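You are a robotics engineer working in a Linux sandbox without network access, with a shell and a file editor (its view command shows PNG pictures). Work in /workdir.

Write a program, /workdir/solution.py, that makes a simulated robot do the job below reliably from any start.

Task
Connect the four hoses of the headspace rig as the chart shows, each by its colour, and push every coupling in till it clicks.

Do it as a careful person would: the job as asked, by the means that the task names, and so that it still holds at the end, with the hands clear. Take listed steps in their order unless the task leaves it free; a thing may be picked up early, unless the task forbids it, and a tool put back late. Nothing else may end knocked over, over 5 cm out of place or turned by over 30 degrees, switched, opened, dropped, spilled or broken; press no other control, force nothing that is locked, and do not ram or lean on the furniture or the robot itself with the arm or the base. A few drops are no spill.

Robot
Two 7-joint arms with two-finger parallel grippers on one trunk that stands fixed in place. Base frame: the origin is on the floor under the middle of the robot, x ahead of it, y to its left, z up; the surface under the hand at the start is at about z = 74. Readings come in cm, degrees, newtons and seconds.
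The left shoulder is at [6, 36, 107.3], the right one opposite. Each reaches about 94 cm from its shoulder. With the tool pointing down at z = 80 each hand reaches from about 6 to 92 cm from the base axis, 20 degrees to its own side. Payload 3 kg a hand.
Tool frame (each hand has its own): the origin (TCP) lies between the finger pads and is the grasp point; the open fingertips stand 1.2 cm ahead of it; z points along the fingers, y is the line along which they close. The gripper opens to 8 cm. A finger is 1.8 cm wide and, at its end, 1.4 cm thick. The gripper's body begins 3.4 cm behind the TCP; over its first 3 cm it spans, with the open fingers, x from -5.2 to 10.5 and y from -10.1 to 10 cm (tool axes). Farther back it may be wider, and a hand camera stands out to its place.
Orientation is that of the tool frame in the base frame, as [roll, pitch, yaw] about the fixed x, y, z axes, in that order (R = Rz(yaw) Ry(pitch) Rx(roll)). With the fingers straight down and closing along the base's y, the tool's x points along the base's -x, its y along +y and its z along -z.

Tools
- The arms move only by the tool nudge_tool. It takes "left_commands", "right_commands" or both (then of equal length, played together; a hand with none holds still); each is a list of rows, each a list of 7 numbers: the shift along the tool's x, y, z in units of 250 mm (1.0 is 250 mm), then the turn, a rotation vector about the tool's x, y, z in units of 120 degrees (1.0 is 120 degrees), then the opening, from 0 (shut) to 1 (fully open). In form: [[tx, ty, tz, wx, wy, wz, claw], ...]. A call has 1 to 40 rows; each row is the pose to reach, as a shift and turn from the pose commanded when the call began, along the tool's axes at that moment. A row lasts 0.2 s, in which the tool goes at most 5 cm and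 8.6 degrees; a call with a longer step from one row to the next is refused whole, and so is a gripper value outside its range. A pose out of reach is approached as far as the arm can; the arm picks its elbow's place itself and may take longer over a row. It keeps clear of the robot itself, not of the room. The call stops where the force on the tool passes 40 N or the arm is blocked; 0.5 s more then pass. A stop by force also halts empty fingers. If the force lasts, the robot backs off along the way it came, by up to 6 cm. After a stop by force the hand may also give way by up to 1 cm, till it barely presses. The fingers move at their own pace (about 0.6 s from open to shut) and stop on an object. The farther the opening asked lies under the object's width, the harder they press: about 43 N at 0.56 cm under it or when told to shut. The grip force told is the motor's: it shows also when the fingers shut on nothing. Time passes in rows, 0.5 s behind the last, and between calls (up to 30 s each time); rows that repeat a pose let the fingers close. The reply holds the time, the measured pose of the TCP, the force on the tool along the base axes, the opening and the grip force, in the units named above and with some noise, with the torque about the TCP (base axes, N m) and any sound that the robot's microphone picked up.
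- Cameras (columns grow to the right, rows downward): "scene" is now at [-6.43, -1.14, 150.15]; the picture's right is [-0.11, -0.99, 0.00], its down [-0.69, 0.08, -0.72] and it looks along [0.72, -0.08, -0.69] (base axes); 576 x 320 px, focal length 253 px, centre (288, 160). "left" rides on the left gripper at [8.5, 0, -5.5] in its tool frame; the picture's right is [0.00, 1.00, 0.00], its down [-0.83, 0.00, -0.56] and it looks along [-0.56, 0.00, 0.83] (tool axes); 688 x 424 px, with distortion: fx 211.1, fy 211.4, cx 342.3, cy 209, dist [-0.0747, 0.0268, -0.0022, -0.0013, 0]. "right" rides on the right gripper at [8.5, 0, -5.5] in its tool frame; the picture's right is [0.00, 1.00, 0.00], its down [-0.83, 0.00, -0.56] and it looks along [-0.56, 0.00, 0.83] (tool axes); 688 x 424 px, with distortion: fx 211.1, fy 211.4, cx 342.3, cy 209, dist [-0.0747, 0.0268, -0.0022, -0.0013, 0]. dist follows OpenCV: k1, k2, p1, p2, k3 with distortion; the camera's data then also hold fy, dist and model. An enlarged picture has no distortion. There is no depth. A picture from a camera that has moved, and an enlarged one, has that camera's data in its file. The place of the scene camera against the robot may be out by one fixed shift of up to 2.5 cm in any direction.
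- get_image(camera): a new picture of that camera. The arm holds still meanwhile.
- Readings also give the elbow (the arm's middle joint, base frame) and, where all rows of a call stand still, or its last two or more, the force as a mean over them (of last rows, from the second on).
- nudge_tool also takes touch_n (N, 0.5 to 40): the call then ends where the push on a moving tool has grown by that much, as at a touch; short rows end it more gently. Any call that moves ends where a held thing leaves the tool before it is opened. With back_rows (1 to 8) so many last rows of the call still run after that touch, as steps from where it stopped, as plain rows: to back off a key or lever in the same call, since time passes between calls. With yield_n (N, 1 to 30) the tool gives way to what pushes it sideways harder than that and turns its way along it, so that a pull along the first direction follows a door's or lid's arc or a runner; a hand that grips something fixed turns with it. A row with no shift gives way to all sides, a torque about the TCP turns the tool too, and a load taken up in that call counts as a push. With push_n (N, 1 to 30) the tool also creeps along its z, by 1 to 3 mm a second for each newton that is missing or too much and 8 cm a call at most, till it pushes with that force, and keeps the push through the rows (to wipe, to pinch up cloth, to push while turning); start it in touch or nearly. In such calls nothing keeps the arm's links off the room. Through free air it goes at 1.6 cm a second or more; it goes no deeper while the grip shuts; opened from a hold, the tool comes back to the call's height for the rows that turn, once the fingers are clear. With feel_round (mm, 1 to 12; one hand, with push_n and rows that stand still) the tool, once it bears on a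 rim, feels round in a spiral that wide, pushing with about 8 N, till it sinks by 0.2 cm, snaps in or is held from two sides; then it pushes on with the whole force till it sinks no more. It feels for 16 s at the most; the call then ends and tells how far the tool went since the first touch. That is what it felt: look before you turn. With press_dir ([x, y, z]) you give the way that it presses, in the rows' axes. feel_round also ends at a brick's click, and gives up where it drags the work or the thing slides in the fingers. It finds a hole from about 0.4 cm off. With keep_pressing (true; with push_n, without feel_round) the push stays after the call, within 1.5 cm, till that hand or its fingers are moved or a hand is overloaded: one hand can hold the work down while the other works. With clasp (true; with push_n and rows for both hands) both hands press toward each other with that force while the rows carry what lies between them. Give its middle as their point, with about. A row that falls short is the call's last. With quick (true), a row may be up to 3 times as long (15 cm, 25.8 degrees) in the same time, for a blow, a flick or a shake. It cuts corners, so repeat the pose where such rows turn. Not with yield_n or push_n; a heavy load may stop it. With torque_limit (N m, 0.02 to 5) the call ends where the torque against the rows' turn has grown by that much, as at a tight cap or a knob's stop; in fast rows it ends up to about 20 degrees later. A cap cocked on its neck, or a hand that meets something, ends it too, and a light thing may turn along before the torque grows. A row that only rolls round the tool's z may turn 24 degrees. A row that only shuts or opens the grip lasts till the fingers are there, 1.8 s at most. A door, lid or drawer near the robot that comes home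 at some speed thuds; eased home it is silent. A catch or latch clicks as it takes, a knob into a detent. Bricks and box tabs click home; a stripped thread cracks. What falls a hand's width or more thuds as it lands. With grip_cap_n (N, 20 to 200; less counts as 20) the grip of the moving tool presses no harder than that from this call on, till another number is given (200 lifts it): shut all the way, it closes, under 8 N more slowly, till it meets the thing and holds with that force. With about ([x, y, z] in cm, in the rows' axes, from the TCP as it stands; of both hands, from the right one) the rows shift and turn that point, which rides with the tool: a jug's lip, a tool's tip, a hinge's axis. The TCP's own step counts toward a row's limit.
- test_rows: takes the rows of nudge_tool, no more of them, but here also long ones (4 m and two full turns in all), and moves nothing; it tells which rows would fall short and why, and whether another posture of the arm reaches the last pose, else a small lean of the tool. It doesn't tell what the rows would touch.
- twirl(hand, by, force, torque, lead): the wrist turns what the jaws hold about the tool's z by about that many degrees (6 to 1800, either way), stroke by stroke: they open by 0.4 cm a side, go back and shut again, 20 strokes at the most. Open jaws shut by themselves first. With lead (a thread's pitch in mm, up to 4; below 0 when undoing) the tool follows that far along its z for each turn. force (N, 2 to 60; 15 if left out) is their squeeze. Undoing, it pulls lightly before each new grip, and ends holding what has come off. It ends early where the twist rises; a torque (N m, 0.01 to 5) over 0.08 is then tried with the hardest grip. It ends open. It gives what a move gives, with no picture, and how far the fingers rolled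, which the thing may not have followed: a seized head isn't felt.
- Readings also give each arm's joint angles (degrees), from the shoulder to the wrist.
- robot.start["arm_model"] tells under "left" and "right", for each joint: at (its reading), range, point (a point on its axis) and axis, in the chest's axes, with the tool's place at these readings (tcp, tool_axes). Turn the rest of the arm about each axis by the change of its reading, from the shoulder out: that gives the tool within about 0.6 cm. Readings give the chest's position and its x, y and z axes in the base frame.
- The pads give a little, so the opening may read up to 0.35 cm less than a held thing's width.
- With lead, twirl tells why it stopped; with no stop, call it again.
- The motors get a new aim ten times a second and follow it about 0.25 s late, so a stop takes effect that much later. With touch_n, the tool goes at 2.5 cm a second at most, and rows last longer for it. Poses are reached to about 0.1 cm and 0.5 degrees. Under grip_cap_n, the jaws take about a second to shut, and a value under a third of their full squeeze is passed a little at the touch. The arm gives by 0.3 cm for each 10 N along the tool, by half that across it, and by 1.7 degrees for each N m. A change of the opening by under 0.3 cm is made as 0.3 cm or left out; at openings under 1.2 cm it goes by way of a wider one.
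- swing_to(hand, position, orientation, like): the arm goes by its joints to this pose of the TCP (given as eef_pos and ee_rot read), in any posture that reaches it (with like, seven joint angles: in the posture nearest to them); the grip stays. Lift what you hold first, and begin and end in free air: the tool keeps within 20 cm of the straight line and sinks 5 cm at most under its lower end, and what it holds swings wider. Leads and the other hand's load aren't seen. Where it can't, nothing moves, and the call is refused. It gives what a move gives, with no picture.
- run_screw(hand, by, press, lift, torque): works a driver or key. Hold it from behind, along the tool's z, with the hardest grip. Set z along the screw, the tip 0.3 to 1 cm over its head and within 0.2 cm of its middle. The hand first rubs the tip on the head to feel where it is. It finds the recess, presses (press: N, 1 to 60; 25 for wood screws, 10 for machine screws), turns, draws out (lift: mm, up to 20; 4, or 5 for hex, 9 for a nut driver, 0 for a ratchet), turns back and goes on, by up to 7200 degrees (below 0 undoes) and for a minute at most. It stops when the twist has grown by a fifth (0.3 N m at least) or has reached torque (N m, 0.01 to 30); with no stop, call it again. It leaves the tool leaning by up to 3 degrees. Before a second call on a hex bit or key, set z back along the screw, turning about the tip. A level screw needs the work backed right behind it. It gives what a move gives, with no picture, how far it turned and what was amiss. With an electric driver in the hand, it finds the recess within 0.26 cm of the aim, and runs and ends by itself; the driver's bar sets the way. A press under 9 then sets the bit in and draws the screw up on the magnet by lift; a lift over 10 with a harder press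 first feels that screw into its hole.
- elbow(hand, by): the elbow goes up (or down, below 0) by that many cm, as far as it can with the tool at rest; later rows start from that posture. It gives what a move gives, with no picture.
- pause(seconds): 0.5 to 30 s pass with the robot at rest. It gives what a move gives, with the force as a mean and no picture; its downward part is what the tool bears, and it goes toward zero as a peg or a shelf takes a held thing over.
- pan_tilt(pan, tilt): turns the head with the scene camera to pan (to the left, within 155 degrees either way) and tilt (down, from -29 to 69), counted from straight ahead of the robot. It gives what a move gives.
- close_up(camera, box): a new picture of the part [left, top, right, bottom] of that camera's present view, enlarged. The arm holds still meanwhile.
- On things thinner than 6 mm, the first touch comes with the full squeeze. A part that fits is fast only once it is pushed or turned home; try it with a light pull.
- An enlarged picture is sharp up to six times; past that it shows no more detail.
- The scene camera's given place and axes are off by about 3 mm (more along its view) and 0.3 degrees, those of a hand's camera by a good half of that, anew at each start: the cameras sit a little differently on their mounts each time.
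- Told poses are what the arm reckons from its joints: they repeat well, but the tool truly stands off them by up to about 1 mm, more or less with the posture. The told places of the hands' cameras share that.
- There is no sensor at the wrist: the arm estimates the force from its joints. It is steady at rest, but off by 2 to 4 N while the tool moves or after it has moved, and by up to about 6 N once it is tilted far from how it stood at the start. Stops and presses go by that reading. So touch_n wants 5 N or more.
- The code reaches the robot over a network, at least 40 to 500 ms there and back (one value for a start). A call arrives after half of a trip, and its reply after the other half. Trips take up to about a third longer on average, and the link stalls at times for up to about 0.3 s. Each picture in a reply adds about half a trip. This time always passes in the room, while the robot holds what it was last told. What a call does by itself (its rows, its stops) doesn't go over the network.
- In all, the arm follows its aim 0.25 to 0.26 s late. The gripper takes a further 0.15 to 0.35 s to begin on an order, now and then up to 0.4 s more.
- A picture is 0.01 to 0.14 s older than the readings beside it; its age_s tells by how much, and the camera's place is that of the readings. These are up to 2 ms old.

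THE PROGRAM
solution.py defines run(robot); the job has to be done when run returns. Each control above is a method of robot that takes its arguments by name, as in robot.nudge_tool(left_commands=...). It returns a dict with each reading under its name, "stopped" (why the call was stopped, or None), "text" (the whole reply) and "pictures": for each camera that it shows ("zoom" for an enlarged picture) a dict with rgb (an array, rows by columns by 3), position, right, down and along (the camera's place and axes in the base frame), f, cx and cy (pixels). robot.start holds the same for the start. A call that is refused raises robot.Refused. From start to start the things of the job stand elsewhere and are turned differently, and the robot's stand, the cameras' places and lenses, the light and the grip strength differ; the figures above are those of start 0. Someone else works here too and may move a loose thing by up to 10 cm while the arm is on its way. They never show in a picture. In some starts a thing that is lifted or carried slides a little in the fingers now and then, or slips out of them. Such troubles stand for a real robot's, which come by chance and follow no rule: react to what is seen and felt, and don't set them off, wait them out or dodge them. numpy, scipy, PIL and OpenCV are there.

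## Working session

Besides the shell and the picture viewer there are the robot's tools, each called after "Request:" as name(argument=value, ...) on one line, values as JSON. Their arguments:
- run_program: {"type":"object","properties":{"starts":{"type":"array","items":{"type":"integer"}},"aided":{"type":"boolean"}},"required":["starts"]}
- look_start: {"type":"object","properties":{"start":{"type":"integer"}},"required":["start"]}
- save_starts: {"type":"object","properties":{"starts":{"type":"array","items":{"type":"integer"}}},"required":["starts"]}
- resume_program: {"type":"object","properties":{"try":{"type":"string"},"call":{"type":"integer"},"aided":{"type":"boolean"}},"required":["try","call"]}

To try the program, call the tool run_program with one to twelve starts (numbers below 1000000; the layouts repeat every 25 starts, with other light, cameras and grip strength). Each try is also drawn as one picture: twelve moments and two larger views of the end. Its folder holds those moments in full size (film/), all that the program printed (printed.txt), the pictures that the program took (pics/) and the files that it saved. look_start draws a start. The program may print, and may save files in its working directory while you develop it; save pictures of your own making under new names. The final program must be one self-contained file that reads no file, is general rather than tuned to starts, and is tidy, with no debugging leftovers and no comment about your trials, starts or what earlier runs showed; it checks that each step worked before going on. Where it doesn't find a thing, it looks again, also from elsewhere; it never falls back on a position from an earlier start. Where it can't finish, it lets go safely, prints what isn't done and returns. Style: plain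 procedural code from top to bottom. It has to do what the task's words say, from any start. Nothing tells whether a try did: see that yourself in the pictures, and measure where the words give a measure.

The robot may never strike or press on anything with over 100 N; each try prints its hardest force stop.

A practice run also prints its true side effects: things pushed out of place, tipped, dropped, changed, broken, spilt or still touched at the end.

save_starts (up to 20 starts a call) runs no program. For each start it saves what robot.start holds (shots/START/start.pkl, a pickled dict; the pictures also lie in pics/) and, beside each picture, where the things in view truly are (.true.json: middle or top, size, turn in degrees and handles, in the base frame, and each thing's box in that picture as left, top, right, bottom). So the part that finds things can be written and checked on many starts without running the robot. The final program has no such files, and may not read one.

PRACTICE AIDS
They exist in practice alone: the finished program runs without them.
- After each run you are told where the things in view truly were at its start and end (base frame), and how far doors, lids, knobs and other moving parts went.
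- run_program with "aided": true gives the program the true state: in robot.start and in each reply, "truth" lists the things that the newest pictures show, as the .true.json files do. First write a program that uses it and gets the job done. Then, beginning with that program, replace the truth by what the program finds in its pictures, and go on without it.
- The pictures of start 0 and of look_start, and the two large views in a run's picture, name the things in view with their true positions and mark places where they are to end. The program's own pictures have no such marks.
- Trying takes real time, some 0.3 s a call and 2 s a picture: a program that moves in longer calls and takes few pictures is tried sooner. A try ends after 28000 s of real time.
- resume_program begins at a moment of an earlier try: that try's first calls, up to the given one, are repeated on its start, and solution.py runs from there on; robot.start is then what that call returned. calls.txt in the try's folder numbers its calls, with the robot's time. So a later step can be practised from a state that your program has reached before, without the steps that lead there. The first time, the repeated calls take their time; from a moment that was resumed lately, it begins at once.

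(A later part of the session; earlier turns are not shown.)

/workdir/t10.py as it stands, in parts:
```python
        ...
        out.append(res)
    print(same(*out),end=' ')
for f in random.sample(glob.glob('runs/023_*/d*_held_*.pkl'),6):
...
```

```bash
cd /workdir && sed -i "s/    print(same(\*out),end=' ')/    if not same(*out): print([same(x,y) for x,y in zip(*out)],[[(g['back'],g['twist'],round(g['score'],6)) for g in o[5]][:40] for o in out])/" t10.py && python3 t10.py | cut -c1-1500
```

```text
[True, True, True, True, True, False, True] [[(0.0, 0, 6.025), (np.float64(4.0), 0, np.float64(5.65)), (np.float64(7.0), 0, np.float64(5.2)), (0.0, 155, 4.325), (np.float64(10.0), 0, np.float64(3.95)), (np.float64(4.0), 155, np.float64(3.95)), (np.float64(13.0), 0, np.float64(3.8)), (np.float64(7.0), 155, np.float64(3.5)), (np.float64(10.0), 155, np.float64(3.45)), (np.float64(14.0), 155, np.float64(3.25)), (np.float64(15.0), -50, np.float64(2.7))], [(0.0, 0, 6.025), (np.float64(4.0), 0, np.float64(5.65)), (np.float64(7.0), 0, np.float64(5.2)), (0.0, 155, 4.325), (np.float64(4.0), 155, np.float64(3.95)), (np.float64(10.0), 0, np.float64(3.95)), (np.float64(13.0), 0, np.float64(3.8)), (np.float64(7.0), 155, np.float64(3.5)), (np.float64(10.0), 155, np.float64(3.45)), (np.float64(14.0), 155, np.float64(3.25)), (np.float64(15.0), -50, np.float64(2.7))]]
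[True, True, True, True, True, False, True] [[(np.float64(4.0), 0, np.float64(5.65)), (0.0, -25, 5.525), (np.float64(7.0), 0, np.float64(5.2)), (np.float64(10.0), 0, np.float64(3.95)), (np.float64(4.0), 205, np.float64(3.95)), (np.float64(13.0), 0, np.float64(3.8)), (np.float64(15.0), 180, np.float64(3.7)), (np.float64(16.0), 0, np.float64(3.65)), (np.float64(18.0), 180, np.float64(3.55)), (np.float64(7.0), 205, np.float64(3.5)), (np.float64(19.0), 0, np.float64(3.5)), (np.float64(10.0), 205, np.float64(3.45)), (np.float64(21.0), 180, np.float64(3.205)), (np.float64(22.0), 25, np.float64(2.85)), (np.float64(24.0), 180, np.float64(-1.871802)), (np.float64(25.0), 0, np.float64(-1.976099)), (np.float64(22.0), -50, np.float64(-2.78073)), (np.float64(26.0), 230, np.float64(-2.962304))], [(np.float64(4.0), 0, np.float64(5.65)), (0.0, -25, 5.525), (np.float64(7.0), 0, np.float64(5.2)), (np.float64(4.0), 205, np.float64(3.95)), (np.float64(10.0), 0, np.float64(3.95)), (np.float64(13.0), 0, np.float64(3.8)), (np.float64(15.0), 180, np.float64(3.7)), (np.float64(16.0), 0, np.float64(3.65)), (np.float64(18.0), 180, np.float64(3.55)), (np.float64(7.0), 205, np.float64(3.5)), (np.float64(19.0), 0, np.float64(3.5)), (np.float64(10.0), 205, np.float64(3.45)), (np.float64(21.0), 180, np.float64(3.205)), (np.float64(22.0), 25, np.float64(2.85)), (np.float64(24.0), 180, np.float64(-1.871802)), (np.float64(25.0), 0, np.float64(-1.976099)), (np.float64(22.0), -50, np.float64(-2.78073)), (np.floa
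[True, True, True, True, True, False, True] [[(0.0, 0, 6.025), (np.float64(4.0), 0, np.float64(5.65)), (np.float64(7.0), 0, np.float64(5.2)), (0.0, 180, 4.825), (np.float64(9.0), 180, np.float64(4.0)), (np.float64(10.0), 0, np.float64(3.95)), (np.float64(4.0), 205, np.float64(3.95)), (np.float64(12.0), 180, np.float64(3.85)), (np.float64(13.0), 0, np.float64(3.8)), (np.float64(15.0), 180, np.float64(3.7)), (np.float64(16.0), 0, np.float64(3.65)), (np.float64(18.0), 180, np.float64(3.55)), (np.float64(19.0), 0, np.float64(3.5)), (np.float64(21.0), 180, np.float64(3.205)), (np.float64(26.0), 180, np.float64(-1.830632)), (np.float64(22.0), -25, np.float64(-2.155124)), (np.float64(25.0), -25, np.float64(-2.379492)), (np.float64(24.0), 130, np.float64(-2.634364))], [(0.0, 0, 6.025), (np.float64(4.0), 0, np.float64(5.65)), (np.float64(7.0), 0, np.float64(5.2)), (0.0, 180, 4.825), (np.float64(9.0), 180, np.float64(4.0)), (np.float64(4.0), 205, np.float64(3.95)), (np.float64(10.0), 0, np.float64(3.95)), (np.float64(12.0), 180, np.float64(3.85)), (np.float64(13.0), 0, np.float64(3.8)), (np.float64(15.0), 180, np.float64(3.7)), (np.float64(16.0), 0, np.float64(3.65)), (np.float64(18.0), 180, np.float64(3.55)), (np.float64(19.0), 0, np.float64(3.5)), (np.float64(21.0), 180, np.float64(3.205)), (np.float64(26.0), 180, np.float64(-1.830632)), (np.float64(22.0), -25, np.float64(-2.155124)), (np.float64(25.0), -25, np.float64(-2.379492)), (np.float64(24.0), 130, np.float64(-2.634364))]]
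[True, True, True, True, True, False, True] [[(np.float64(4.0), 0, np.float64(5.65)), (0.0, -25, 5.525), (np.float64(7.0), 0, np.float64(5.2)), (np.float64(10.0), 0, np.float64(3.95)), (np.float64(4.0), 205, np.float64(3.95)), (np.float64(13.0), 0, np.float64(3.8)), (np.float64(16.0), 0, np.float64(3.65)), (np.float64(17.0), 180, np.float64(3.6)), (np.float64(7.0), 205, np.float64(3.5)), (np.float64(19.0), 0, np.float64(3.5)), (np.float64(10.0), 205, np.float64(3.45)), (np.float64(20.0), 180, np.float64(3.45)), (np.float64(22.0), 0, np.float64(3.35)), (np.float64(13.0), 205, np.float64(3.3)), (np.float64(23.0), 180, np.float64(3.3)), (np.float64(25.0), -50, np.float64(2.2)), (np.float64(26.0), 180, np.float64(-2.120433))], [(np.float64(4.0), 0, np.float64(5.65)), (0.0, -25, 5.525), (np.float64(7.0), 0, np.float64(5.2)), (np.float64(4.0), 205, np.float64(3.95)), (np.float64(10.0), 0, np.float64(3.95)), (np.float64(13.0), 0, np.float64(3.8)), (np.float64(16.0), 0, np.float64(3.65)), (np.float64(17.0), 180, np.float64(3.6)), (np.float64(7.0), 205, np.float64(3.5)), (np.float64(19.0), 0, np.float64(3.5)), (np.float64(10.0), 205, np.float64(3.45)), (np.float64(20.0), 180, np.float64(3.45)), (np.float64(22.0), 0, np.float64(3.35)), (np.float64(13.0), 205, np.float64(3.3)), (np.float64(23.0), 180, np.float64(3.3)), (np.float64(25.0), -50, np.float64(2.2)), (np.float64(26.0), 180, np.float64(-2.120433))]]
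True True True True True True bgbgyryr bgbgyryr bgbgyryr bgbgyryr bgbgyryr bgbgyryr bgbgyryr bgbgyryr bgbgyryr bgbgyryr bgbgyryr bgbgyryr 
```

Request:
run_program(starts=[13,14,15,16,17,18,19,20,21,22,23,24])

```text
start 13: the program ran to its end; ended at 576 s after 264 calls; force stops 0; side effects: none; picture: runs/027_start13/film.png
truly, at the start (base frame, cm): blue hose middle [56.1, 1.2, 74.5]; blue hose coupling middle [69.0, 0.8, 74.7], turned -116.0 degrees; blue hose coupling middle [64.5, -8.8, 74.7], turned -116.0 degrees; green hose middle [49.3, 20.9, 74.4]; green hose coupling middle [57.9, 30.4, 74.7], turned -65.0 degrees; green hose coupling middle [62.2, 21.3, 74.7], turned -65.0 degrees; yellow hose middle [57.2, 2.4, 74.4]; yellow hose coupling middle [69.3, 6.8, 74.7], turned -93.0 degrees; yellow hose coupling middle [68.7, -3.2, 74.7], turned -92.0 degrees; red hose middle [50.2, -28.7, 74.4]; red hose coupling middle [58.8, -19.1, 74.7], turned -65.0 degrees; red hose coupling middle [63.1, -28.2, 74.7], turned -65.0 degrees
truly, at the end (base frame, cm): blue hose middle [62.9, 22.7, 76.5]; blue hose coupling middle [74.4, 30.3, 78.2], turned -89.0 degrees; blue hose coupling middle [74.4, 15.0, 78.2], turned -91.0 degrees; green hose middle [64.5, 14.0, 77.4]; green hose coupling middle [74.4, 3.3, 78.2], turned -90.0 degrees; green hose coupling middle [74.4, 24.6, 78.2], turned -89.0 degrees; yellow hose middle [63.5, -12.9, 76.5]; yellow hose coupling middle [74.4, -2.3, 78.2], turned -90.0 degrees; yellow hose coupling middle [74.3, -23.7, 78.2], turned -91.0 degrees; red hose middle [62.9, -21.5, 76.2]; red hose coupling middle [74.3, -14.0, 78.2], turned -90.0 degrees; red hose coupling middle [74.3, -29.3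, 78.2], turned -91.0 degrees; leather sleeve middle [55.0, -52.5, 75.8], turned -90.0 degrees; gold shoulder plate middle [52.0, -60.5, 74.6], turned -90.0 degrees; square flacon middle [65.0, -51.5, 78.5], turned -90.0 degrees; blue neck insert middle [61.0, -60.5, 74.7], turned -90.0 degrees
All four hoses are connected; every coupling is pushed home and bore a pull.

start 14: the program ran to its end; ended at 516 s after 309 calls; force stops 0; side effects: none; picture: runs/027_start14/film.png
truly, at the start (base frame, cm): blue hose middle [54.8, -6.1, 74.4]; blue hose coupling middle [63.3, 3.5, 74.7], turned -64.0 degrees; blue hose coupling middle [67.6, -5.5, 74.7], turned -64.0 degrees; green hose middle [47.4, 23.5, 74.4]; green hose coupling middle [59.6, 27.4, 74.7], turned -95.0 degrees; green hose coupling middle [58.8, 17.5, 74.7], turned -95.0 degrees; yellow hose middle [59.5, 9.8, 74.4]; yellow hose coupling middle [70.8, 15.9, 74.7], turned -84.0 degrees; yellow hose coupling middle [71.8, 6.0, 74.7], turned -84.0 degrees; red hose middle [54.7, -25.7, 74.4]; red hose coupling middle [66.2, -20.0, 74.7], turned -86.0 degrees; red hose coupling middle [66.8, -30.0, 74.7], turned -86.0 degrees
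truly, at the end (base frame, cm): blue hose middle [62.9, 27.6, 76.1]; blue hose coupling middle [74.3, 35.3, 78.2], turned -89.0 degrees; blue hose coupling middle [74.4, 20.0, 78.2], turned -90.0 degrees; green hose middle [64.5, 20.2, 80.3]; green hose coupling middle [74.3, 29.7, 78.2], turned -89.0 degrees; green hose coupling middle [74.3, 8.4, 78.3], turned -92.0 degrees; yellow hose middle [63.5, -8.0, 76.4]; yellow hose coupling middle [74.4, 2.7, 78.2], turned -89.0 degrees; yellow hose coupling middle [74.4, -18.6, 78.2], turned -91.0 degrees; red hose middle [62.9, -16.7, 76.2]; red hose coupling middle [74.4, -9.0, 78.2], turned -89.0 degrees; red hose coupling middle [74.4, -24.3, 78.2], turned -90.0 degrees; gold shoulder plate middle [52.0, -55.5, 74.6], turned -90.0 degrees; leather sleeve middle [55.0, -47.5, 75.8], turned -90.0 degrees; blue neck insert middle [61.0, -55.5, 74.7], turned -90.0 degrees; square flacon middle [65.0, -46.5, 78.5], turned -90.0 degrees
All four hoses are connected; every coupling is pushed home and bore a pull.

start 15: the program ran to its end; ended at 497 s after 267 calls; force stops 0; side effects: none; picture: runs/027_start15/film.png
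truly, at the start (base frame, cm): blue hose middle [49.5, -1.1, 74.4]; blue hose coupling middle [61.3, 3.9, 74.7], turned -90.0 degrees; blue hose coupling middle [61.4, -6.1, 74.7], turned -90.0 degrees; green hose middle [58.7, 32.1, 74.4]; green hose coupling middle [70.5, 37.3, 74.7], turned -89.0 degrees; green hose coupling middle [70.7, 27.3, 74.7], turned -89.0 degrees; yellow hose middle [58.6, 15.5, 74.4]; yellow hose coupling middle [69.2, 22.8, 74.7], turned -78.0 degrees; yellow hose coupling middle [71.2, 13.0, 74.7], turned -78.0 degrees; red hose middle [51.1, -25.9, 74.4]; red hose coupling middle [60.5, -17.1, 74.7], turned -69.0 degrees; red hose coupling middle [64.0, -26.4, 74.7], turned -69.0 degrees
truly, at the end (base frame, cm): blue hose middle [62.9, 27.4, 76.1]; blue hose coupling middle [74.2, 35.2, 78.1], turned -89.0 degrees; blue hose coupling middle [74.3, 20.0, 78.2], turned -90.0 degrees; green hose middle [63.5, 19.1, 76.4]; green hose coupling middle [74.4, 29.7, 78.2], turned -90.0 degrees; green hose coupling middle [74.4, 8.3, 78.2], turned -91.0 degrees; yellow hose middle [63.5, -7.9, 76.5]; yellow hose coupling middle [74.4, 2.7, 78.2], turned -90.0 degrees; yellow hose coupling middle [74.4, -18.7, 78.2], turned -91.0 degrees; red hose middle [62.9, -16.6, 76.2]; red hose coupling middle [74.3, -9.0, 78.2], turned -89.0 degrees; red hose coupling middle [74.3, -24.3, 78.2], turned -90.0 degrees; gold shoulder plate middle [52.0, -55.5, 74.6], turned -90.0 degrees; leather sleeve middle [55.0, -47.5, 75.8], turned -90.0 degrees; blue neck insert middle [61.0, -55.5, 74.7], turned -90.0 degrees; square flacon middle [65.0, -46.5, 78.5], turned -90.0 degrees
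All four hoses are connected; every coupling is pushed home and bore a pull.

start 16: the program ran to its end; ended at 664 s after 301 calls; force stops 0; side effects: none; picture: runs/027_start16/film.png
truly, at the start (base frame, cm): blue hose middle [57.5, -10.1, 74.6]; blue hose coupling middle [64.5, 1.2, 74.7], turned -54.0 degrees; blue hose coupling middle [69.4, -7.0, 74.8], turned -50.0 degrees; green hose middle [58.8, 30.2, 74.4]; green hose coupling middle [70.2, 36.2, 74.7], turned -85.0 degrees; green hose coupling middle [71.1, 26.2, 74.7], turned -85.0 degrees; yellow hose middle [56.3, 17.7, 74.4]; yellow hose coupling middle [69.1, 19.4, 74.7], turned -105.0 degrees; yellow hose coupling middle [66.4, 9.7, 74.7], turned -105.0 degrees; red hose middle [58.2, -21.6, 74.6]; red hose coupling middle [70.8, -20.2, 74.7], turned -106.0 degrees; red hose coupling middle [68.3, -29.7, 74.7], turned -105.0 degrees; square flacon middle [65.0, -46.5, 78.5], turned -90.0 degrees
truly, at the end (base frame, cm): blue hose middle [68.6, 20.4, 77.8]; blue hose coupling middle [74.3, 35.2, 78.2], turned -87.0 degrees; blue hose coupling middle [74.3, 19.9, 78.2], turned -86.0 degrees; green hose middle [64.3, 18.5, 77.5]; green hose coupling middle [74.4, 8.3, 78.2], turned -91.0 degrees; green hose coupling middle [74.3, 29.6, 78.2], turned -88.0 degrees; yellow hose middle [69.2, -1.9, 77.6]; yellow hose coupling middle [74.4, 2.8, 78.2], turned -92.0 degrees; yellow hose coupling middle [74.3, -18.6, 78.2], turned -94.0 degrees; red hose middle [63.0, -16.0, 76.0]; red hose coupling middle [74.3, -9.0, 78.1], turned -93.0 degrees; red hose coupling middle [74.4, -24.3, 78.2], turned -91.0 degrees; gold shoulder plate middle [52.0, -55.5, 74.6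], turned -90.0 degrees; leather sleeve middle [55.0, -47.5, 75.8], turned -90.0 degrees; blue neck insert middle [61.0, -55.5, 74.7], turned -90.0 degrees; square flacon middle [65.0, -46.5, 78.5], turned -90.0 degrees
All four hoses are connected; every coupling is pushed home and bore a pull.

start 17: the program ran to its end; ended at 592 s after 323 calls; force stops 0; side effects: none; picture: runs/027_start17/film.png
truly, at the start (base frame, cm): blue hose middle [54.8, -18.7, 74.4]; blue hose coupling middle [66.3, -12.9, 74.7], turned -86.0 degrees; blue hose coupling middle [67.0, -22.9, 74.7], turned -86.0 degrees; green hose middle [46.9, 17.7, 74.4]; green hose coupling middle [59.7, 18.8, 74.7], turned -108.0 degrees; green hose coupling middle [56.7, 9.3, 74.7], turned -108.0 degrees; yellow hose middle [54.9, -2.2, 74.4]; yellow hose coupling middle [65.0, 5.7, 74.7], turned -75.0 degrees; yellow hose coupling middle [67.6, -4.0, 74.7], turned -75.0 degrees; red hose middle [58.7, -41.1, 74.4]; red hose coupling middle [69.4, -33.9, 74.7], turned -79.0 degrees; red hose coupling middle [71.3, -43.7, 74.7], turned -79.0 degrees
truly, at the end (base frame, cm): blue hose middle [63.0, 12.6, 76.0]; blue hose coupling middle [74.4, 20.2, 78.2], turned -89.0 degrees; blue hose coupling middle [74.4, 5.0, 78.2], turned -91.0 degrees; green hose middle [66.8, 0.6, 77.2]; green hose coupling middle [74.3, -6.7, 78.2], turned -90.0 degrees; green hose coupling middle [74.4, 14.6, 78.2], turned -88.0 degrees; yellow hose middle [63.5, -23.0, 76.5]; yellow hose coupling middle [74.3, -12.3, 78.2], turned -90.0 degrees; yellow hose coupling middle [74.3, -33.7, 78.2], turned -91.0 degrees; red hose middle [62.9, -31.6, 76.2]; red hose coupling middle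 [74.3, -24.0, 78.2], turned -89.0 degrees; red hose coupling middle [74.3, -39.3, 78.2], turned -90.0 degrees; leather sleeve middle [55.0, -62.5, 75.8], turned -90.0 degrees; square flacon middle [65.0, -61.5, 78.5], turned -90.0 degrees; gold shoulder plate middle [52.0, -70.5, 74.6], turned -90.0 degrees; blue neck insert middle [61.0, -70.5, 74.7], turned -90.0 degrees
All four hoses are connected; every coupling is pushed home and bore a pull.

start 18: the program ran to its end; ended at 525 s after 273 calls; force stops 0; side effects: none; picture: runs/027_start18/film.png
truly, at the start (base frame, cm): blue hose middle [54.4, 0.3, 74.4]; blue hose coupling middle [67.3, 0.2, 74.7], turned -113.0 degrees; blue hose coupling middle [63.4, -9.0, 74.7], turned -113.0 degrees; green hose middle [43.6, 26.0, 74.4]; green hose coupling middle [56.4, 26.9, 74.7], turned -109.0 degrees; green hose coupling middle [53.2, 17.4, 74.8], turned -109.0 degrees; yellow hose middle [54.3, 17.1, 74.4]; yellow hose coupling middle [67.1, 18.6, 74.7], turned -106.0 degrees; yellow hose coupling middle [64.3, 9.0, 74.7], turned -106.0 degrees; red hose middle [58.2, -23.1, 74.4]; red hose coupling middle [69.0, -16.1, 74.7], turned -80.0 degrees; red hose coupling middle [70.7, -25.9, 74.7], turned -80.0 degrees
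truly, at the end (base frame, cm): blue hose middle [66.2, 22.5, 76.8]; blue hose coupling middle [74.4, 30.3, 78.1], turned -90.0 degrees; blue hose coupling middle [74.4, 15.0, 78.2], turned -90.0 degrees; green hose middle [63.4, 14.2, 77.2]; green hose coupling middle [74.4, 24.6, 78.2], turned -89.0 degrees; green hose coupling middle [74.4, 3.3, 78.2], turned -90.0 degrees; yellow hose middle [63.5, -12.7, 76.4]; yellow hose coupling middle [74.4, -2.3, 78.2], turned -90.0 degrees; yellow hose coupling middle [74.3, -23.6, 78.2], turned -92.0 degrees; red hose middle [62.9, -21.7, 76.1]; red hose coupling middle [74.3, -14.0, 78.2], turned -89.0 degrees; red hose coupling middle [74.3, -29.3, 78.2], turned -91.0 degrees; leather sleeve middle [55.0, -52.5, 75.8], turned -90.0 degrees; gold shoulder plate middle [52.0, -60.5, 74.6], turned -90.0 degrees; square flacon middle [65.0, -51.5, 78.5], turned -90.0 degrees; blue neck insert middle [61.0, -60.5, 74.7], turned -90.0 degrees
All four hoses are connected; every coupling is pushed home and bore a pull.

start 19: the program ran to its end; ended at 498 s after 268 calls; force stops 0; side effects: none; picture: runs/027_start19/film.png
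truly, at the start (base frame, cm): blue hose middle [53.7, -22.3, 74.4]; blue hose coupling middle [62.2, -12.6, 74.7], turned -64.0 degrees; blue hose coupling middle [66.6, -21.6, 74.7], turned -64.0 degrees; green hose middle [51.8, 24.1, 74.4]; green hose coupling middle [64.6, 25.4, 74.7], turned -107.0 degrees; green hose coupling middle [61.6, 15.8, 74.7], turned -107.0 degrees; yellow hose middle [54.0, 3.8, 74.4]; yellow hose coupling middle [66.8, 3.5, 74.7], turned -114.0 degrees; yellow hose coupling middle [62.7, -5.7, 74.7], turned -114.0 degrees; red hose middle [56.2, -38.5, 74.4]; red hose coupling middle [65.2, -29.3, 74.7], turned -67.0 degrees; red hose coupling middle [69.1, -38.5, 74.7], turned -67.0 degrees; square flacon middle [65.0, -56.5, 78.5], turned -90.0 degrees; leather sleeve middle [55.0, -57.5, 75.8], turned -90.0 degrees; dip tube pump middle [72.0, -64.5, 79.8], turned -90.0 degrees
truly, at the end (base frame, cm): blue hose middle [63.0, 17.6, 76.2]; blue hose coupling middle [74.4, 25.3, 78.2], turned -89.0 degrees; blue hose coupling middle [74.4, 10.0, 78.2], turned -90.0 degrees; green hose middle [63.6, 9.0, 76.1]; green hose coupling middle [74.4, 19.7, 78.2], turned -89.0 degrees; green hose coupling middle [74.3, -1.7, 78.2], turned -92.0 degrees; yellow hose middle [63.5, -17.9, 76.5]; yellow hose coupling middle [74.3, -7.3, 78.2], turned -90.0 degrees; yellow hose coupling middle [74.3, -28.7, 78.2], turned -91.0 degrees; red hose middle [62.9, -26.6, 76.2]; red hose coupling middle [74.4, -19.0, 78.2], turned -90.0 degrees; red hose coupling middle [74.3, -34.3, 78.2], turned -90.0 degrees; leather sleeve middle [55.0, -57.5, 75.8], turned -90.0 degrees; gold shoulder plate middle [52.0, -65.5, 74.6], turned -90.0 degrees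; square flacon middle [65.0, -56.5, 78.5], turned -90.0 degrees; blue neck insert middle [61.0, -65.5, 74.7], turned -90.0 degrees
All four hoses are connected; every coupling is pushed home and bore a pull.

start 20: the program ran to its end; ended at 793 s after 378 calls; force stops 0; side effects: none; picture: runs/027_start20/film.png
truly, at the start (base frame, cm): blue hose middle [58.6, -22.0, 74.4]; blue hose coupling middle [69.5, -15.2, 74.7], turned -81.0 degrees; blue hose coupling middle [71.2, -25.0, 74.7], turned -81.0 degrees; green hose middle [47.1, 13.5, 74.4]; green hose coupling middle [58.0, 20.3, 74.7], turned -81.0 degrees; green hose coupling middle [59.6, 10.4, 74.7], turned -81.0 degrees; yellow hose middle [55.1, 3.8, 74.4]; yellow hose coupling middle [68.5, 4.4, 74.7], turned -117.0 degrees; yellow hose coupling middle [64.0, -4.6, 74.7], turned -117.0 degrees; red hose middle [47.4, -37.7, 74.4]; red hose coupling middle [57.8, -30.1, 74.7], turned -76.0 degrees; red hose coupling middle [60.1, -39.8, 74.7], turned -76.0 degrees
truly, at the end (base frame, cm): blue hose middle [63.0, 13.4, 76.1]; blue hose coupling middle [74.3, 20.3, 78.1], turned -90.0 degrees; blue hose coupling middle [74.3, 5.0, 78.2], turned -90.0 degrees; green hose middle [64.8, 3.8, 77.3]; green hose coupling middle [74.4, -6.7, 78.1], turned -91.0 degrees; green hose coupling middle [74.4, 14.7, 78.2], turned -89.0 degrees; yellow hose middle [63.6, -23.7, 76.5]; yellow hose coupling middle [74.3, -12.3, 78.2], turned -90.0 degrees; yellow hose coupling middle [74.3, -33.7, 78.2], turned -91.0 degrees; red hose middle [62.9, -31.6, 76.1]; red hose coupling middle [74.4, -24.0, 78.2], turned -90.0 degrees; red hose coupling middle [74.3, -39.3, 78.2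], turned -91.0 degrees; leather sleeve middle [55.0, -62.5, 75.8], turned -90.0 degrees; square flacon middle [65.0, -61.5, 78.5], turned -90.0 degrees; gold shoulder plate middle [52.0, -70.5, 74.6], turned -90.0 degrees; blue neck insert middle [61.0, -70.5, 74.7], turned -90.0 degrees
All four hoses are connected; every coupling is pushed home and bore a pull.

start 21: the program ran to its end; ended at 2515 s after 2010 calls; force stops 3, the hardest at 43 N; side effects: none; picture: runs/027_start21/film.png
truly, at the start (base frame, cm): blue hose middle [55.4, -7.1, 74.4]; blue hose coupling middle [67.0, -1.6, 74.7], turned -88.0 degrees; blue hose coupling middle [67.4, -11.6, 74.7], turned -88.0 degrees; green hose middle [58.3, 27.7, 74.4]; green hose coupling middle [68.8, 35.1, 74.7], turned -78.0 degrees; green hose coupling middle [71.0, 25.3, 74.7], turned -78.0 degrees; yellow hose middle [56.2, 7.3, 74.4]; yellow hose coupling middle [66.8, 14.4, 74.7], turned -79.0 degrees; yellow hose coupling middle [68.7, 4.6, 74.7], turned -79.0 degrees; red hose middle [45.5, -29.2, 74.4]; red hose coupling middle [52.9, -18.7, 74.7], turned -58.0 degrees; red hose coupling middle [58.3, -27.2, 74.7], turned -58.0 degrees
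truly, at the end (base frame, cm): blue hose middle [63.0, 23.1, 76.2]; blue hose coupling middle [74.3, 30.3, 78.2], turned -90.0 degrees; blue hose coupling middle [74.3, 15.1, 78.1], turned -92.0 degrees; green hose middle [63.8, 15.1, 76.3]; green hose coupling middle [74.2, 24.6, 78.1], turned -88.0 degrees; green hose coupling middle [74.3, 3.3, 78.2], turned -90.0 degrees; yellow hose middle [50.4, -6.5, 74.4]; yellow hose coupling middle [62.2, -1.4, 74.7], turned -86.0 degrees; yellow hose coupling middle [62.4, -11.4, 74.7], turned -92.0 degrees; red hose middle [62.9, -21.6, 76.2]; red hose coupling middle [74.4, -14.0, 78.2], turned -90.0 degrees; red hose coupling middle [74.3, -29.3, 78.2], turned -91.0 degrees
Not done: the yellow coupling of port 5 from the left.
Not done: the yellow coupling of port 7 from the left.

start 22: the program ran to its end; ended at 598 s after 290 calls; force stops 0; side effects: none; picture: runs/027_start22/film.png
truly, at the start (base frame, cm): blue hose middle [59.1, -3.8, 74.4]; blue hose coupling middle [69.9, 3.3, 74.7], turned -79.0 degrees; blue hose coupling middle [71.6, -6.6, 74.7], turned -80.0 degrees; green hose middle [48.4, 25.2, 74.4]; green hose coupling middle [61.0, 27.8, 74.7], turned -101.0 degrees; green hose coupling middle [59.1, 18.0, 74.7], turned -101.0 degrees; yellow hose middle [57.8, 1.8, 74.5]; yellow hose coupling middle [69.4, 8.6, 74.7], turned -82.0 degrees; yellow hose coupling middle [69.6, -1.5, 74.7], turned -79.0 degrees; red hose middle [45.3, -25.0, 74.4]; red hose coupling middle [54.4, -16.0, 74.7], turned -68.0 degrees; red hose coupling middle [58.2, -25.2, 74.7], turned -68.0 degrees
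truly, at the end (base frame, cm): blue hose middle [63.0, 17.4, 76.2]; blue hose coupling middle [74.4, 25.3, 78.2], turned -90.0 degrees; blue hose coupling middle [74.4, 10.0, 78.2], turned -89.0 degrees; green hose middle [63.5, 9.1, 76.1]; green hose coupling middle [74.4, 19.6, 78.2], turned -89.0 degrees; green hose coupling middle [74.3, -1.6, 78.1], turned -92.0 degrees; yellow hose middle [63.5, -18.0, 76.5]; yellow hose coupling middle [74.3, -7.3, 78.2], turned -90.0 degrees; yellow hose coupling middle [74.3, -28.7, 78.2], turned -91.0 degrees; red hose middle [62.9, -26.7, 76.1]; red hose coupling middle [74.3, -19.0, 78.2], turned -89.0 degrees; red hose coupling middle [74.3, -34.3, 78.2], turned -91.0 degrees; leather sleeve middle [55.0, -57.5, 75.8], turned -90.0 degrees; gold shoulder plate middle [52.0, -65.5, 74.6], turned -90.0 degrees; square flacon middle [65.0, -56.5, 78.5], turned -90.0 degrees; blue neck insert middle [61.0, -65.5, 74.7], turned -90.0 degrees
All four hoses are connected; every coupling is pushed home and bore a pull.

start 23: the program ran to its end; ended at 449 s after 271 calls; force stops 0; side effects: none; picture: runs/027_start23/film.png
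truly, at the start (base frame, cm): blue hose middle [57.8, -1.8, 74.5]; blue hose coupling middle [69.4, 3.7, 74.7], turned -88.0 degrees; blue hose coupling middle [69.8, -6.3, 74.7], turned -88.0 degrees; green hose middle [56.4, 24.5, 74.4]; green hose coupling middle [68.8, 27.8, 74.7], turned -98.0 degrees; green hose coupling middle [67.5, 17.9, 74.7], turned -98.0 degrees; yellow hose middle [50.5, -6.3, 74.4]; yellow hose coupling middle [62.1, -0.7, 74.7], turned -87.0 degrees; yellow hose coupling middle [62.5, -10.7, 74.7], turned -87.0 degrees; red hose middle [56.5, -29.1, 74.4]; red hose coupling middle [69.1, -31.7, 74.7], turned -124.0 degrees; red hose coupling middle [63.5, -39.9, 74.7], turned -124.0 degrees
truly, at the end (base frame, cm): blue hose middle [63.0, 17.5, 76.2]; blue hose coupling middle [74.4, 25.3, 78.2], turned -89.0 degrees; blue hose coupling middle [74.4, 10.0, 78.2], turned -90.0 degrees; green hose middle [63.6, 8.9, 76.1]; green hose coupling middle [74.4, 19.6, 78.2], turned -89.0 degrees; green hose coupling middle [74.4, -1.7, 78.2], turned -91.0 degrees; yellow hose middle [63.5, -18.0, 76.5]; yellow hose coupling middle [74.3, -7.3, 78.2], turned -90.0 degrees; yellow hose coupling middle [74.3, -28.7, 78.2], turned -91.0 degrees; red hose middle [62.9, -26.6, 76.2]; red hose coupling middle [74.3, -19.0, 78.2], turned -90.0 degrees; red hose coupling middle [74.3, -34.3, 78.2], turned -90.0 degrees; leather sleeve middle [55.0, -57.5, 75.8], turned -90.0 degrees; gold shoulder plate middle [52.0, -65.5, 74.6], turned -90.0 degrees; square flacon middle [65.0, -56.5, 78.5], turned -90.0 degrees; blue neck insert middle [61.0, -65.5, 74.7], turned -90.0 degrees
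All four hoses are connected; every coupling is pushed home and bore a pull.

start 24: the program ran to its end; ended at 522 s after 289 calls; force stops 0; side effects: none; picture: runs/027_start24/film.png
truly, at the start (base frame, cm): blue hose middle [57.8, -7.4, 74.4]; blue hose coupling middle [68.7, -0.7, 74.7], turned -81.0 degrees; blue hose coupling middle [70.2, -10.6, 74.7], turned -81.0 degrees; green hose middle [52.2, 27.7, 74.4]; green hose coupling middle [62.8, 34.0, 74.7], turned -78.0 degrees; green hose coupling middle [63.7, 29.6, 74.7], turned -58.0 degrees; yellow hose middle [59.8, 15.5, 74.4]; yellow hose coupling middle [71.9, 19.8, 74.7], turned -92.0 degrees; yellow hose coupling middle [71.4, 9.9, 74.7], turned -92.0 degrees; red hose middle [54.0, -27.1, 74.4]; red hose coupling middle [64.0, -19.0, 74.7], turned -74.0 degrees; red hose coupling middle [66.8, -28.6, 74.7], turned -74.0 degrees
truly, at the end (base frame, cm): blue hose middle [63.9, 19.4, 76.0]; blue hose coupling middle [74.4, 30.2, 78.2], turned -89.0 degrees; blue hose coupling middle [74.3, 15.0, 78.2], turned -90.0 degrees; green hose middle [64.0, 15.0, 76.4]; green hose coupling middle [74.4, 24.7, 78.2], turned -91.0 degrees; green hose coupling middle [74.4, 3.3, 78.2], turned -90.0 degrees; yellow hose middle [63.5, -12.9, 76.5]; yellow hose coupling middle [74.3, -2.3, 78.2], turned -90.0 degrees; yellow hose coupling middle [74.4, -23.7, 78.2], turned -91.0 degrees; red hose middle [62.9, -21.6, 76.1]; red hose coupling middle [74.3, -14.0, 78.1], turned -90.0 degrees; red hose coupling middle [74.4, -29.3, 78.2], turned -91.0 degrees; leather sleeve middle [55.0, -52.5, 75.8], turned -90.0 degrees; gold shoulder plate middle [52.0, -60.5, 74.6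], turned -90.0 degrees; square flacon middle [65.0, -51.5, 78.5], turned -90.0 degrees; blue neck insert middle [61.0, -60.5, 74.7], turned -90.0 degrees
All four hoses are connected; every coupling is pushed home and bore a pull.
```

```bash
cd /workdir && ls runs/027_start21 && cat runs/027_start21/printed.txt | tail -30 && ls runs/027_start21/pics | wc -l && wc -l src/*.py
```

```text
calls.txt
film
film.png
pics
printed.txt
solution.py
Not done: the yellow coupling of port 5 from the left.
Not done: the yellow coupling of port 7 from the left.
1088
   48 src/a_head.py
  412 src/b_vision.py
  160 src/c_motion.py
   72 src/d_rig.py
  266 src/e_table.py
  416 src/f_work.py
 1374 total
```

View /workdir/runs/027_start21/film.png

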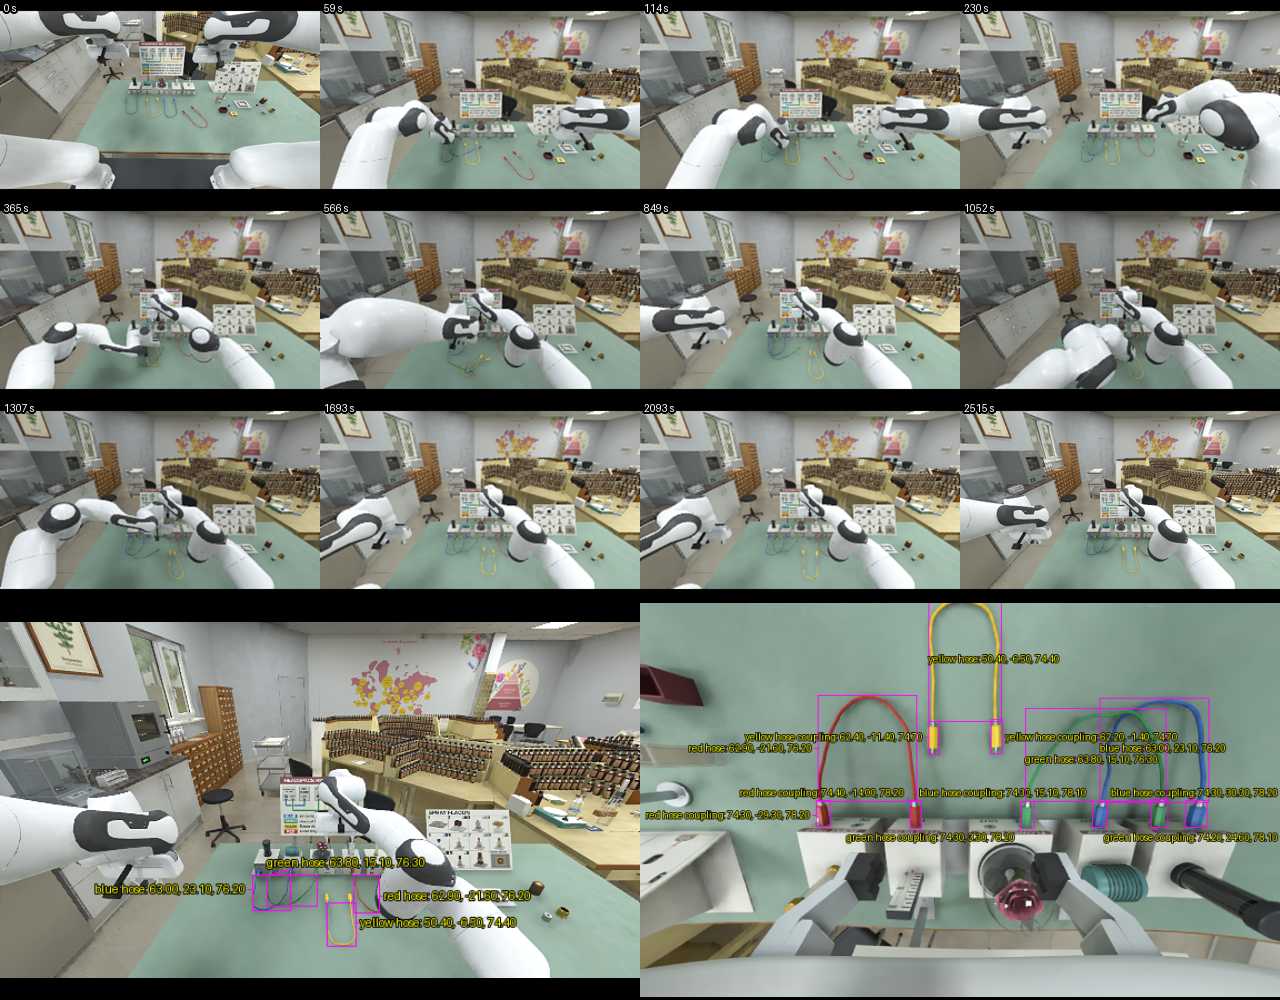

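```bash
cd /workdir && head -5 runs/027_start21/calls.txt | cut -c1-250; awk 'NR>=200 && NR<=420' runs/027_start21/calls.txt | cut -c1-200
```

```text
1 1.9 s nudge_tool
2 3.9 s nudge_tool
3 4.0 s close_up
4 4.2 s close_up
5 4.3 s close_up
200 294.3 s nudge_tool
201 295.9 s nudge_tool
202 297.1 s nudge_tool
203 300.9 s nudge_tool
204 301.7 s nudge_tool
205 303.0 s nudge_tool
206 303.8 s nudge_tool
207 303.8 s close_up
208 303.9 s get_image
209 304.3 s close_up
210 304.5 s get_image
211 305.5 s nudge_tool
212 306.3 s nudge_tool
213 307.1 s nudge_tool
214 307.1 s close_up
215 307.2 s get_image
216 307.6 s test_rows
217 308.4 s nudge_tool
218 312.8 s nudge_tool
219 312.8 s test_rows
220 312.9 s test_rows
221 317.6 s nudge_tool
222 317.7 s close_up
223 318.9 s nudge_tool
224 321.3 s nudge_tool
225 322.9 s nudge_tool
226 323.0 s test_rows
227 328.4 s nudge_tool
228 329.1 s nudge_tool
229 332.9 s nudge_tool
230 334.5 s nudge_tool
231 335.7 s nudge_tool
232 342.2 s nudge_tool
233 344.5 s nudge_tool
234 345.3 s nudge_tool
235 346.1 s nudge_tool
236 347.6 s nudge_tool
237 348.3 s nudge_tool
238 348.4 s close_up
239 348.5 s get_image
240 348.9 s close_up
241 349.0 s get_image
242 350.0 s nudge_tool
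243 350.8 s nudge_tool
244 351.6 s nudge_tool
245 351.6 s close_up
246 351.7 s get_image
247 352.1 s test_rows
248 352.9 s nudge_tool
249 355.9 s nudge_tool
250 355.9 s test_rows
251 356.0 s test_rows
252 360.0 s nudge_tool
253 360.0 s close_up
254 361.3 s nudge_tool
255 363.7 s nudge_tool
256 365.2 s nudge_tool
257 365.3 s test_rows
258 376.3 s nudge_tool
259 377.1 s nudge_tool
260 378.1 s nudge_tool
261 379.7 s nudge_tool
262 380.9 s nudge_tool
263 384.4 s nudge_tool
264 385.2 s nudge_tool
265 386.6 s nudge_tool
266 387.4 s nudge_tool
267 387.4 s close_up
268 387.6 s get_image
269 388.1 s close_up
270 388.3 s get_image
271 389.4 s nudge_tool
272 390.1 s nudge_tool
273 390.9 s nudge_tool
274 391.0 s close_up
275 391.1 s get_image
276 392.5 s nudge_tool
277 393.2 s nudge_tool
278 393.3 s close_up
279 393.4 s get_image
280 394.8 s nudge_tool
281 395.6 s nudge_tool
282 395.6 s close_up
283 395.8 s get_image
284 396.1 s test_rows
285 396.9 s nudge_tool
286 400.1 s nudge_tool
287 400.2 s test_rows
288 400.2 s test_rows
289 400.3 s test_rows
290 400.4 s test_rows
291 403.7 s nudge_tool
292 404.8 s pause
293 404.9 s close_up
294 407.3 s nudge_tool
295 407.4 s close_up
296 408.8 s nudge_tool
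297 411.1 s nudge_tool
298 412.7 s nudge_tool
299 420.9 s nudge_tool
300 421.1 s close_up
301 423.2 s nudge_tool
302 425.0 s nudge_tool
303 426.0 s nudge_tool
304 427.0 s nudge_tool
305 427.9 s nudge_tool
306 429.1 s nudge_tool
307 431.1 s nudge_tool
308 432.3 s nudge_tool
309 440.3 s nudge_tool
310 441.8 s nudge_tool
311 442.8 s nudge_tool
312 442.9 s close_up
313 443.0 s get_image
314 443.5 s close_up
315 443.6 s get_image
316 444.8 s nudge_tool
317 445.9 s nudge_tool
318 445.9 s close_up
319 446.1 s get_image
320 446.7 s test_rows
321 449.4 s nudge_tool
322 449.5 s test_rows
323 449.6 s test_rows
324 454.7 s nudge_tool
325 455.9 s nudge_tool
326 458.2 s nudge_tool
327 459.8 s nudge_tool
328 465.4 s nudge_tool
329 466.2 s nudge_tool
330 467.4 s nudge_tool
331 469.0 s nudge_tool
332 470.1 s nudge_tool
333 479.2 s nudge_tool
334 482.8 s nudge_tool
335 484.3 s nudge_tool
336 484.4 s close_up
337 484.5 s get_image
338 485.0 s close_up
339 485.1 s get_image
340 486.4 s nudge_tool
341 487.6 s nudge_tool
342 487.6 s close_up
343 487.8 s get_image
344 489.0 s nudge_tool
345 489.1 s close_up
346 489.2 s get_image
347 493.0 s nudge_tool
348 493.8 s nudge_tool
349 493.8 s close_up
350 493.9 s get_image
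351 495.2 s nudge_tool
352 495.3 s test_rows
353 495.4 s test_rows
354 495.4 s test_rows
355 495.5 s test_rows
356 495.6 s test_rows
357 500.7 s nudge_tool
358 500.8 s close_up
359 502.1 s nudge_tool
360 504.4 s nudge_tool
361 506.2 s nudge_tool
362 506.3 s test_rows
363 516.5 s nudge_tool
364 517.3 s nudge_tool
365 518.7 s nudge_tool
366 520.1 s nudge_tool
367 521.2 s nudge_tool
368 525.1 s nudge_tool
369 525.9 s nudge_tool
370 527.3 s nudge_tool
371 528.9 s nudge_tool
372 528.9 s close_up
373 529.0 s get_image
374 529.4 s close_up
375 529.5 s get_image
376 530.6 s nudge_tool
377 533.8 s nudge_tool
378 534.5 s nudge_tool
379 534.6 s close_up
380 534.7 s get_image
381 535.3 s test_rows
382 536.1 s nudge_tool
383 536.1 s test_rows
384 536.2 s test_rows
385 536.3 s test_rows
386 536.3 s test_rows
387 536.4 s test_rows
388 536.5 s test_rows
389 536.5 s test_rows
390 536.6 s test_rows
391 536.6 s test_rows
392 536.7 s test_rows
393 536.8 s test_rows
394 536.9 s test_rows
395 536.9 s test_rows
396 537.0 s test_rows
397 537.0 s test_rows
398 537.1 s test_rows
399 537.2 s test_rows
400 537.2 s test_rows
401 537.3 s test_rows
402 537.4 s test_rows
403 541.4 s nudge_tool
404 542.6 s nudge_tool
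405 545.0 s nudge_tool
406 546.5 s nudge_tool
407 552.4 s nudge_tool
408 553.1 s nudge_tool
409 554.3 s nudge_tool
410 555.9 s nudge_tool
411 557.1 s nudge_tool
412 566.3 s nudge_tool
413 567.7 s nudge_tool
414 568.5 s nudge_tool
415 568.5 s close_up
416 568.7 s get_image
417 569.0 s close_up
418 569.2 s get_image
419 570.3 s nudge_tool
420 571.6 s nudge_tool
```

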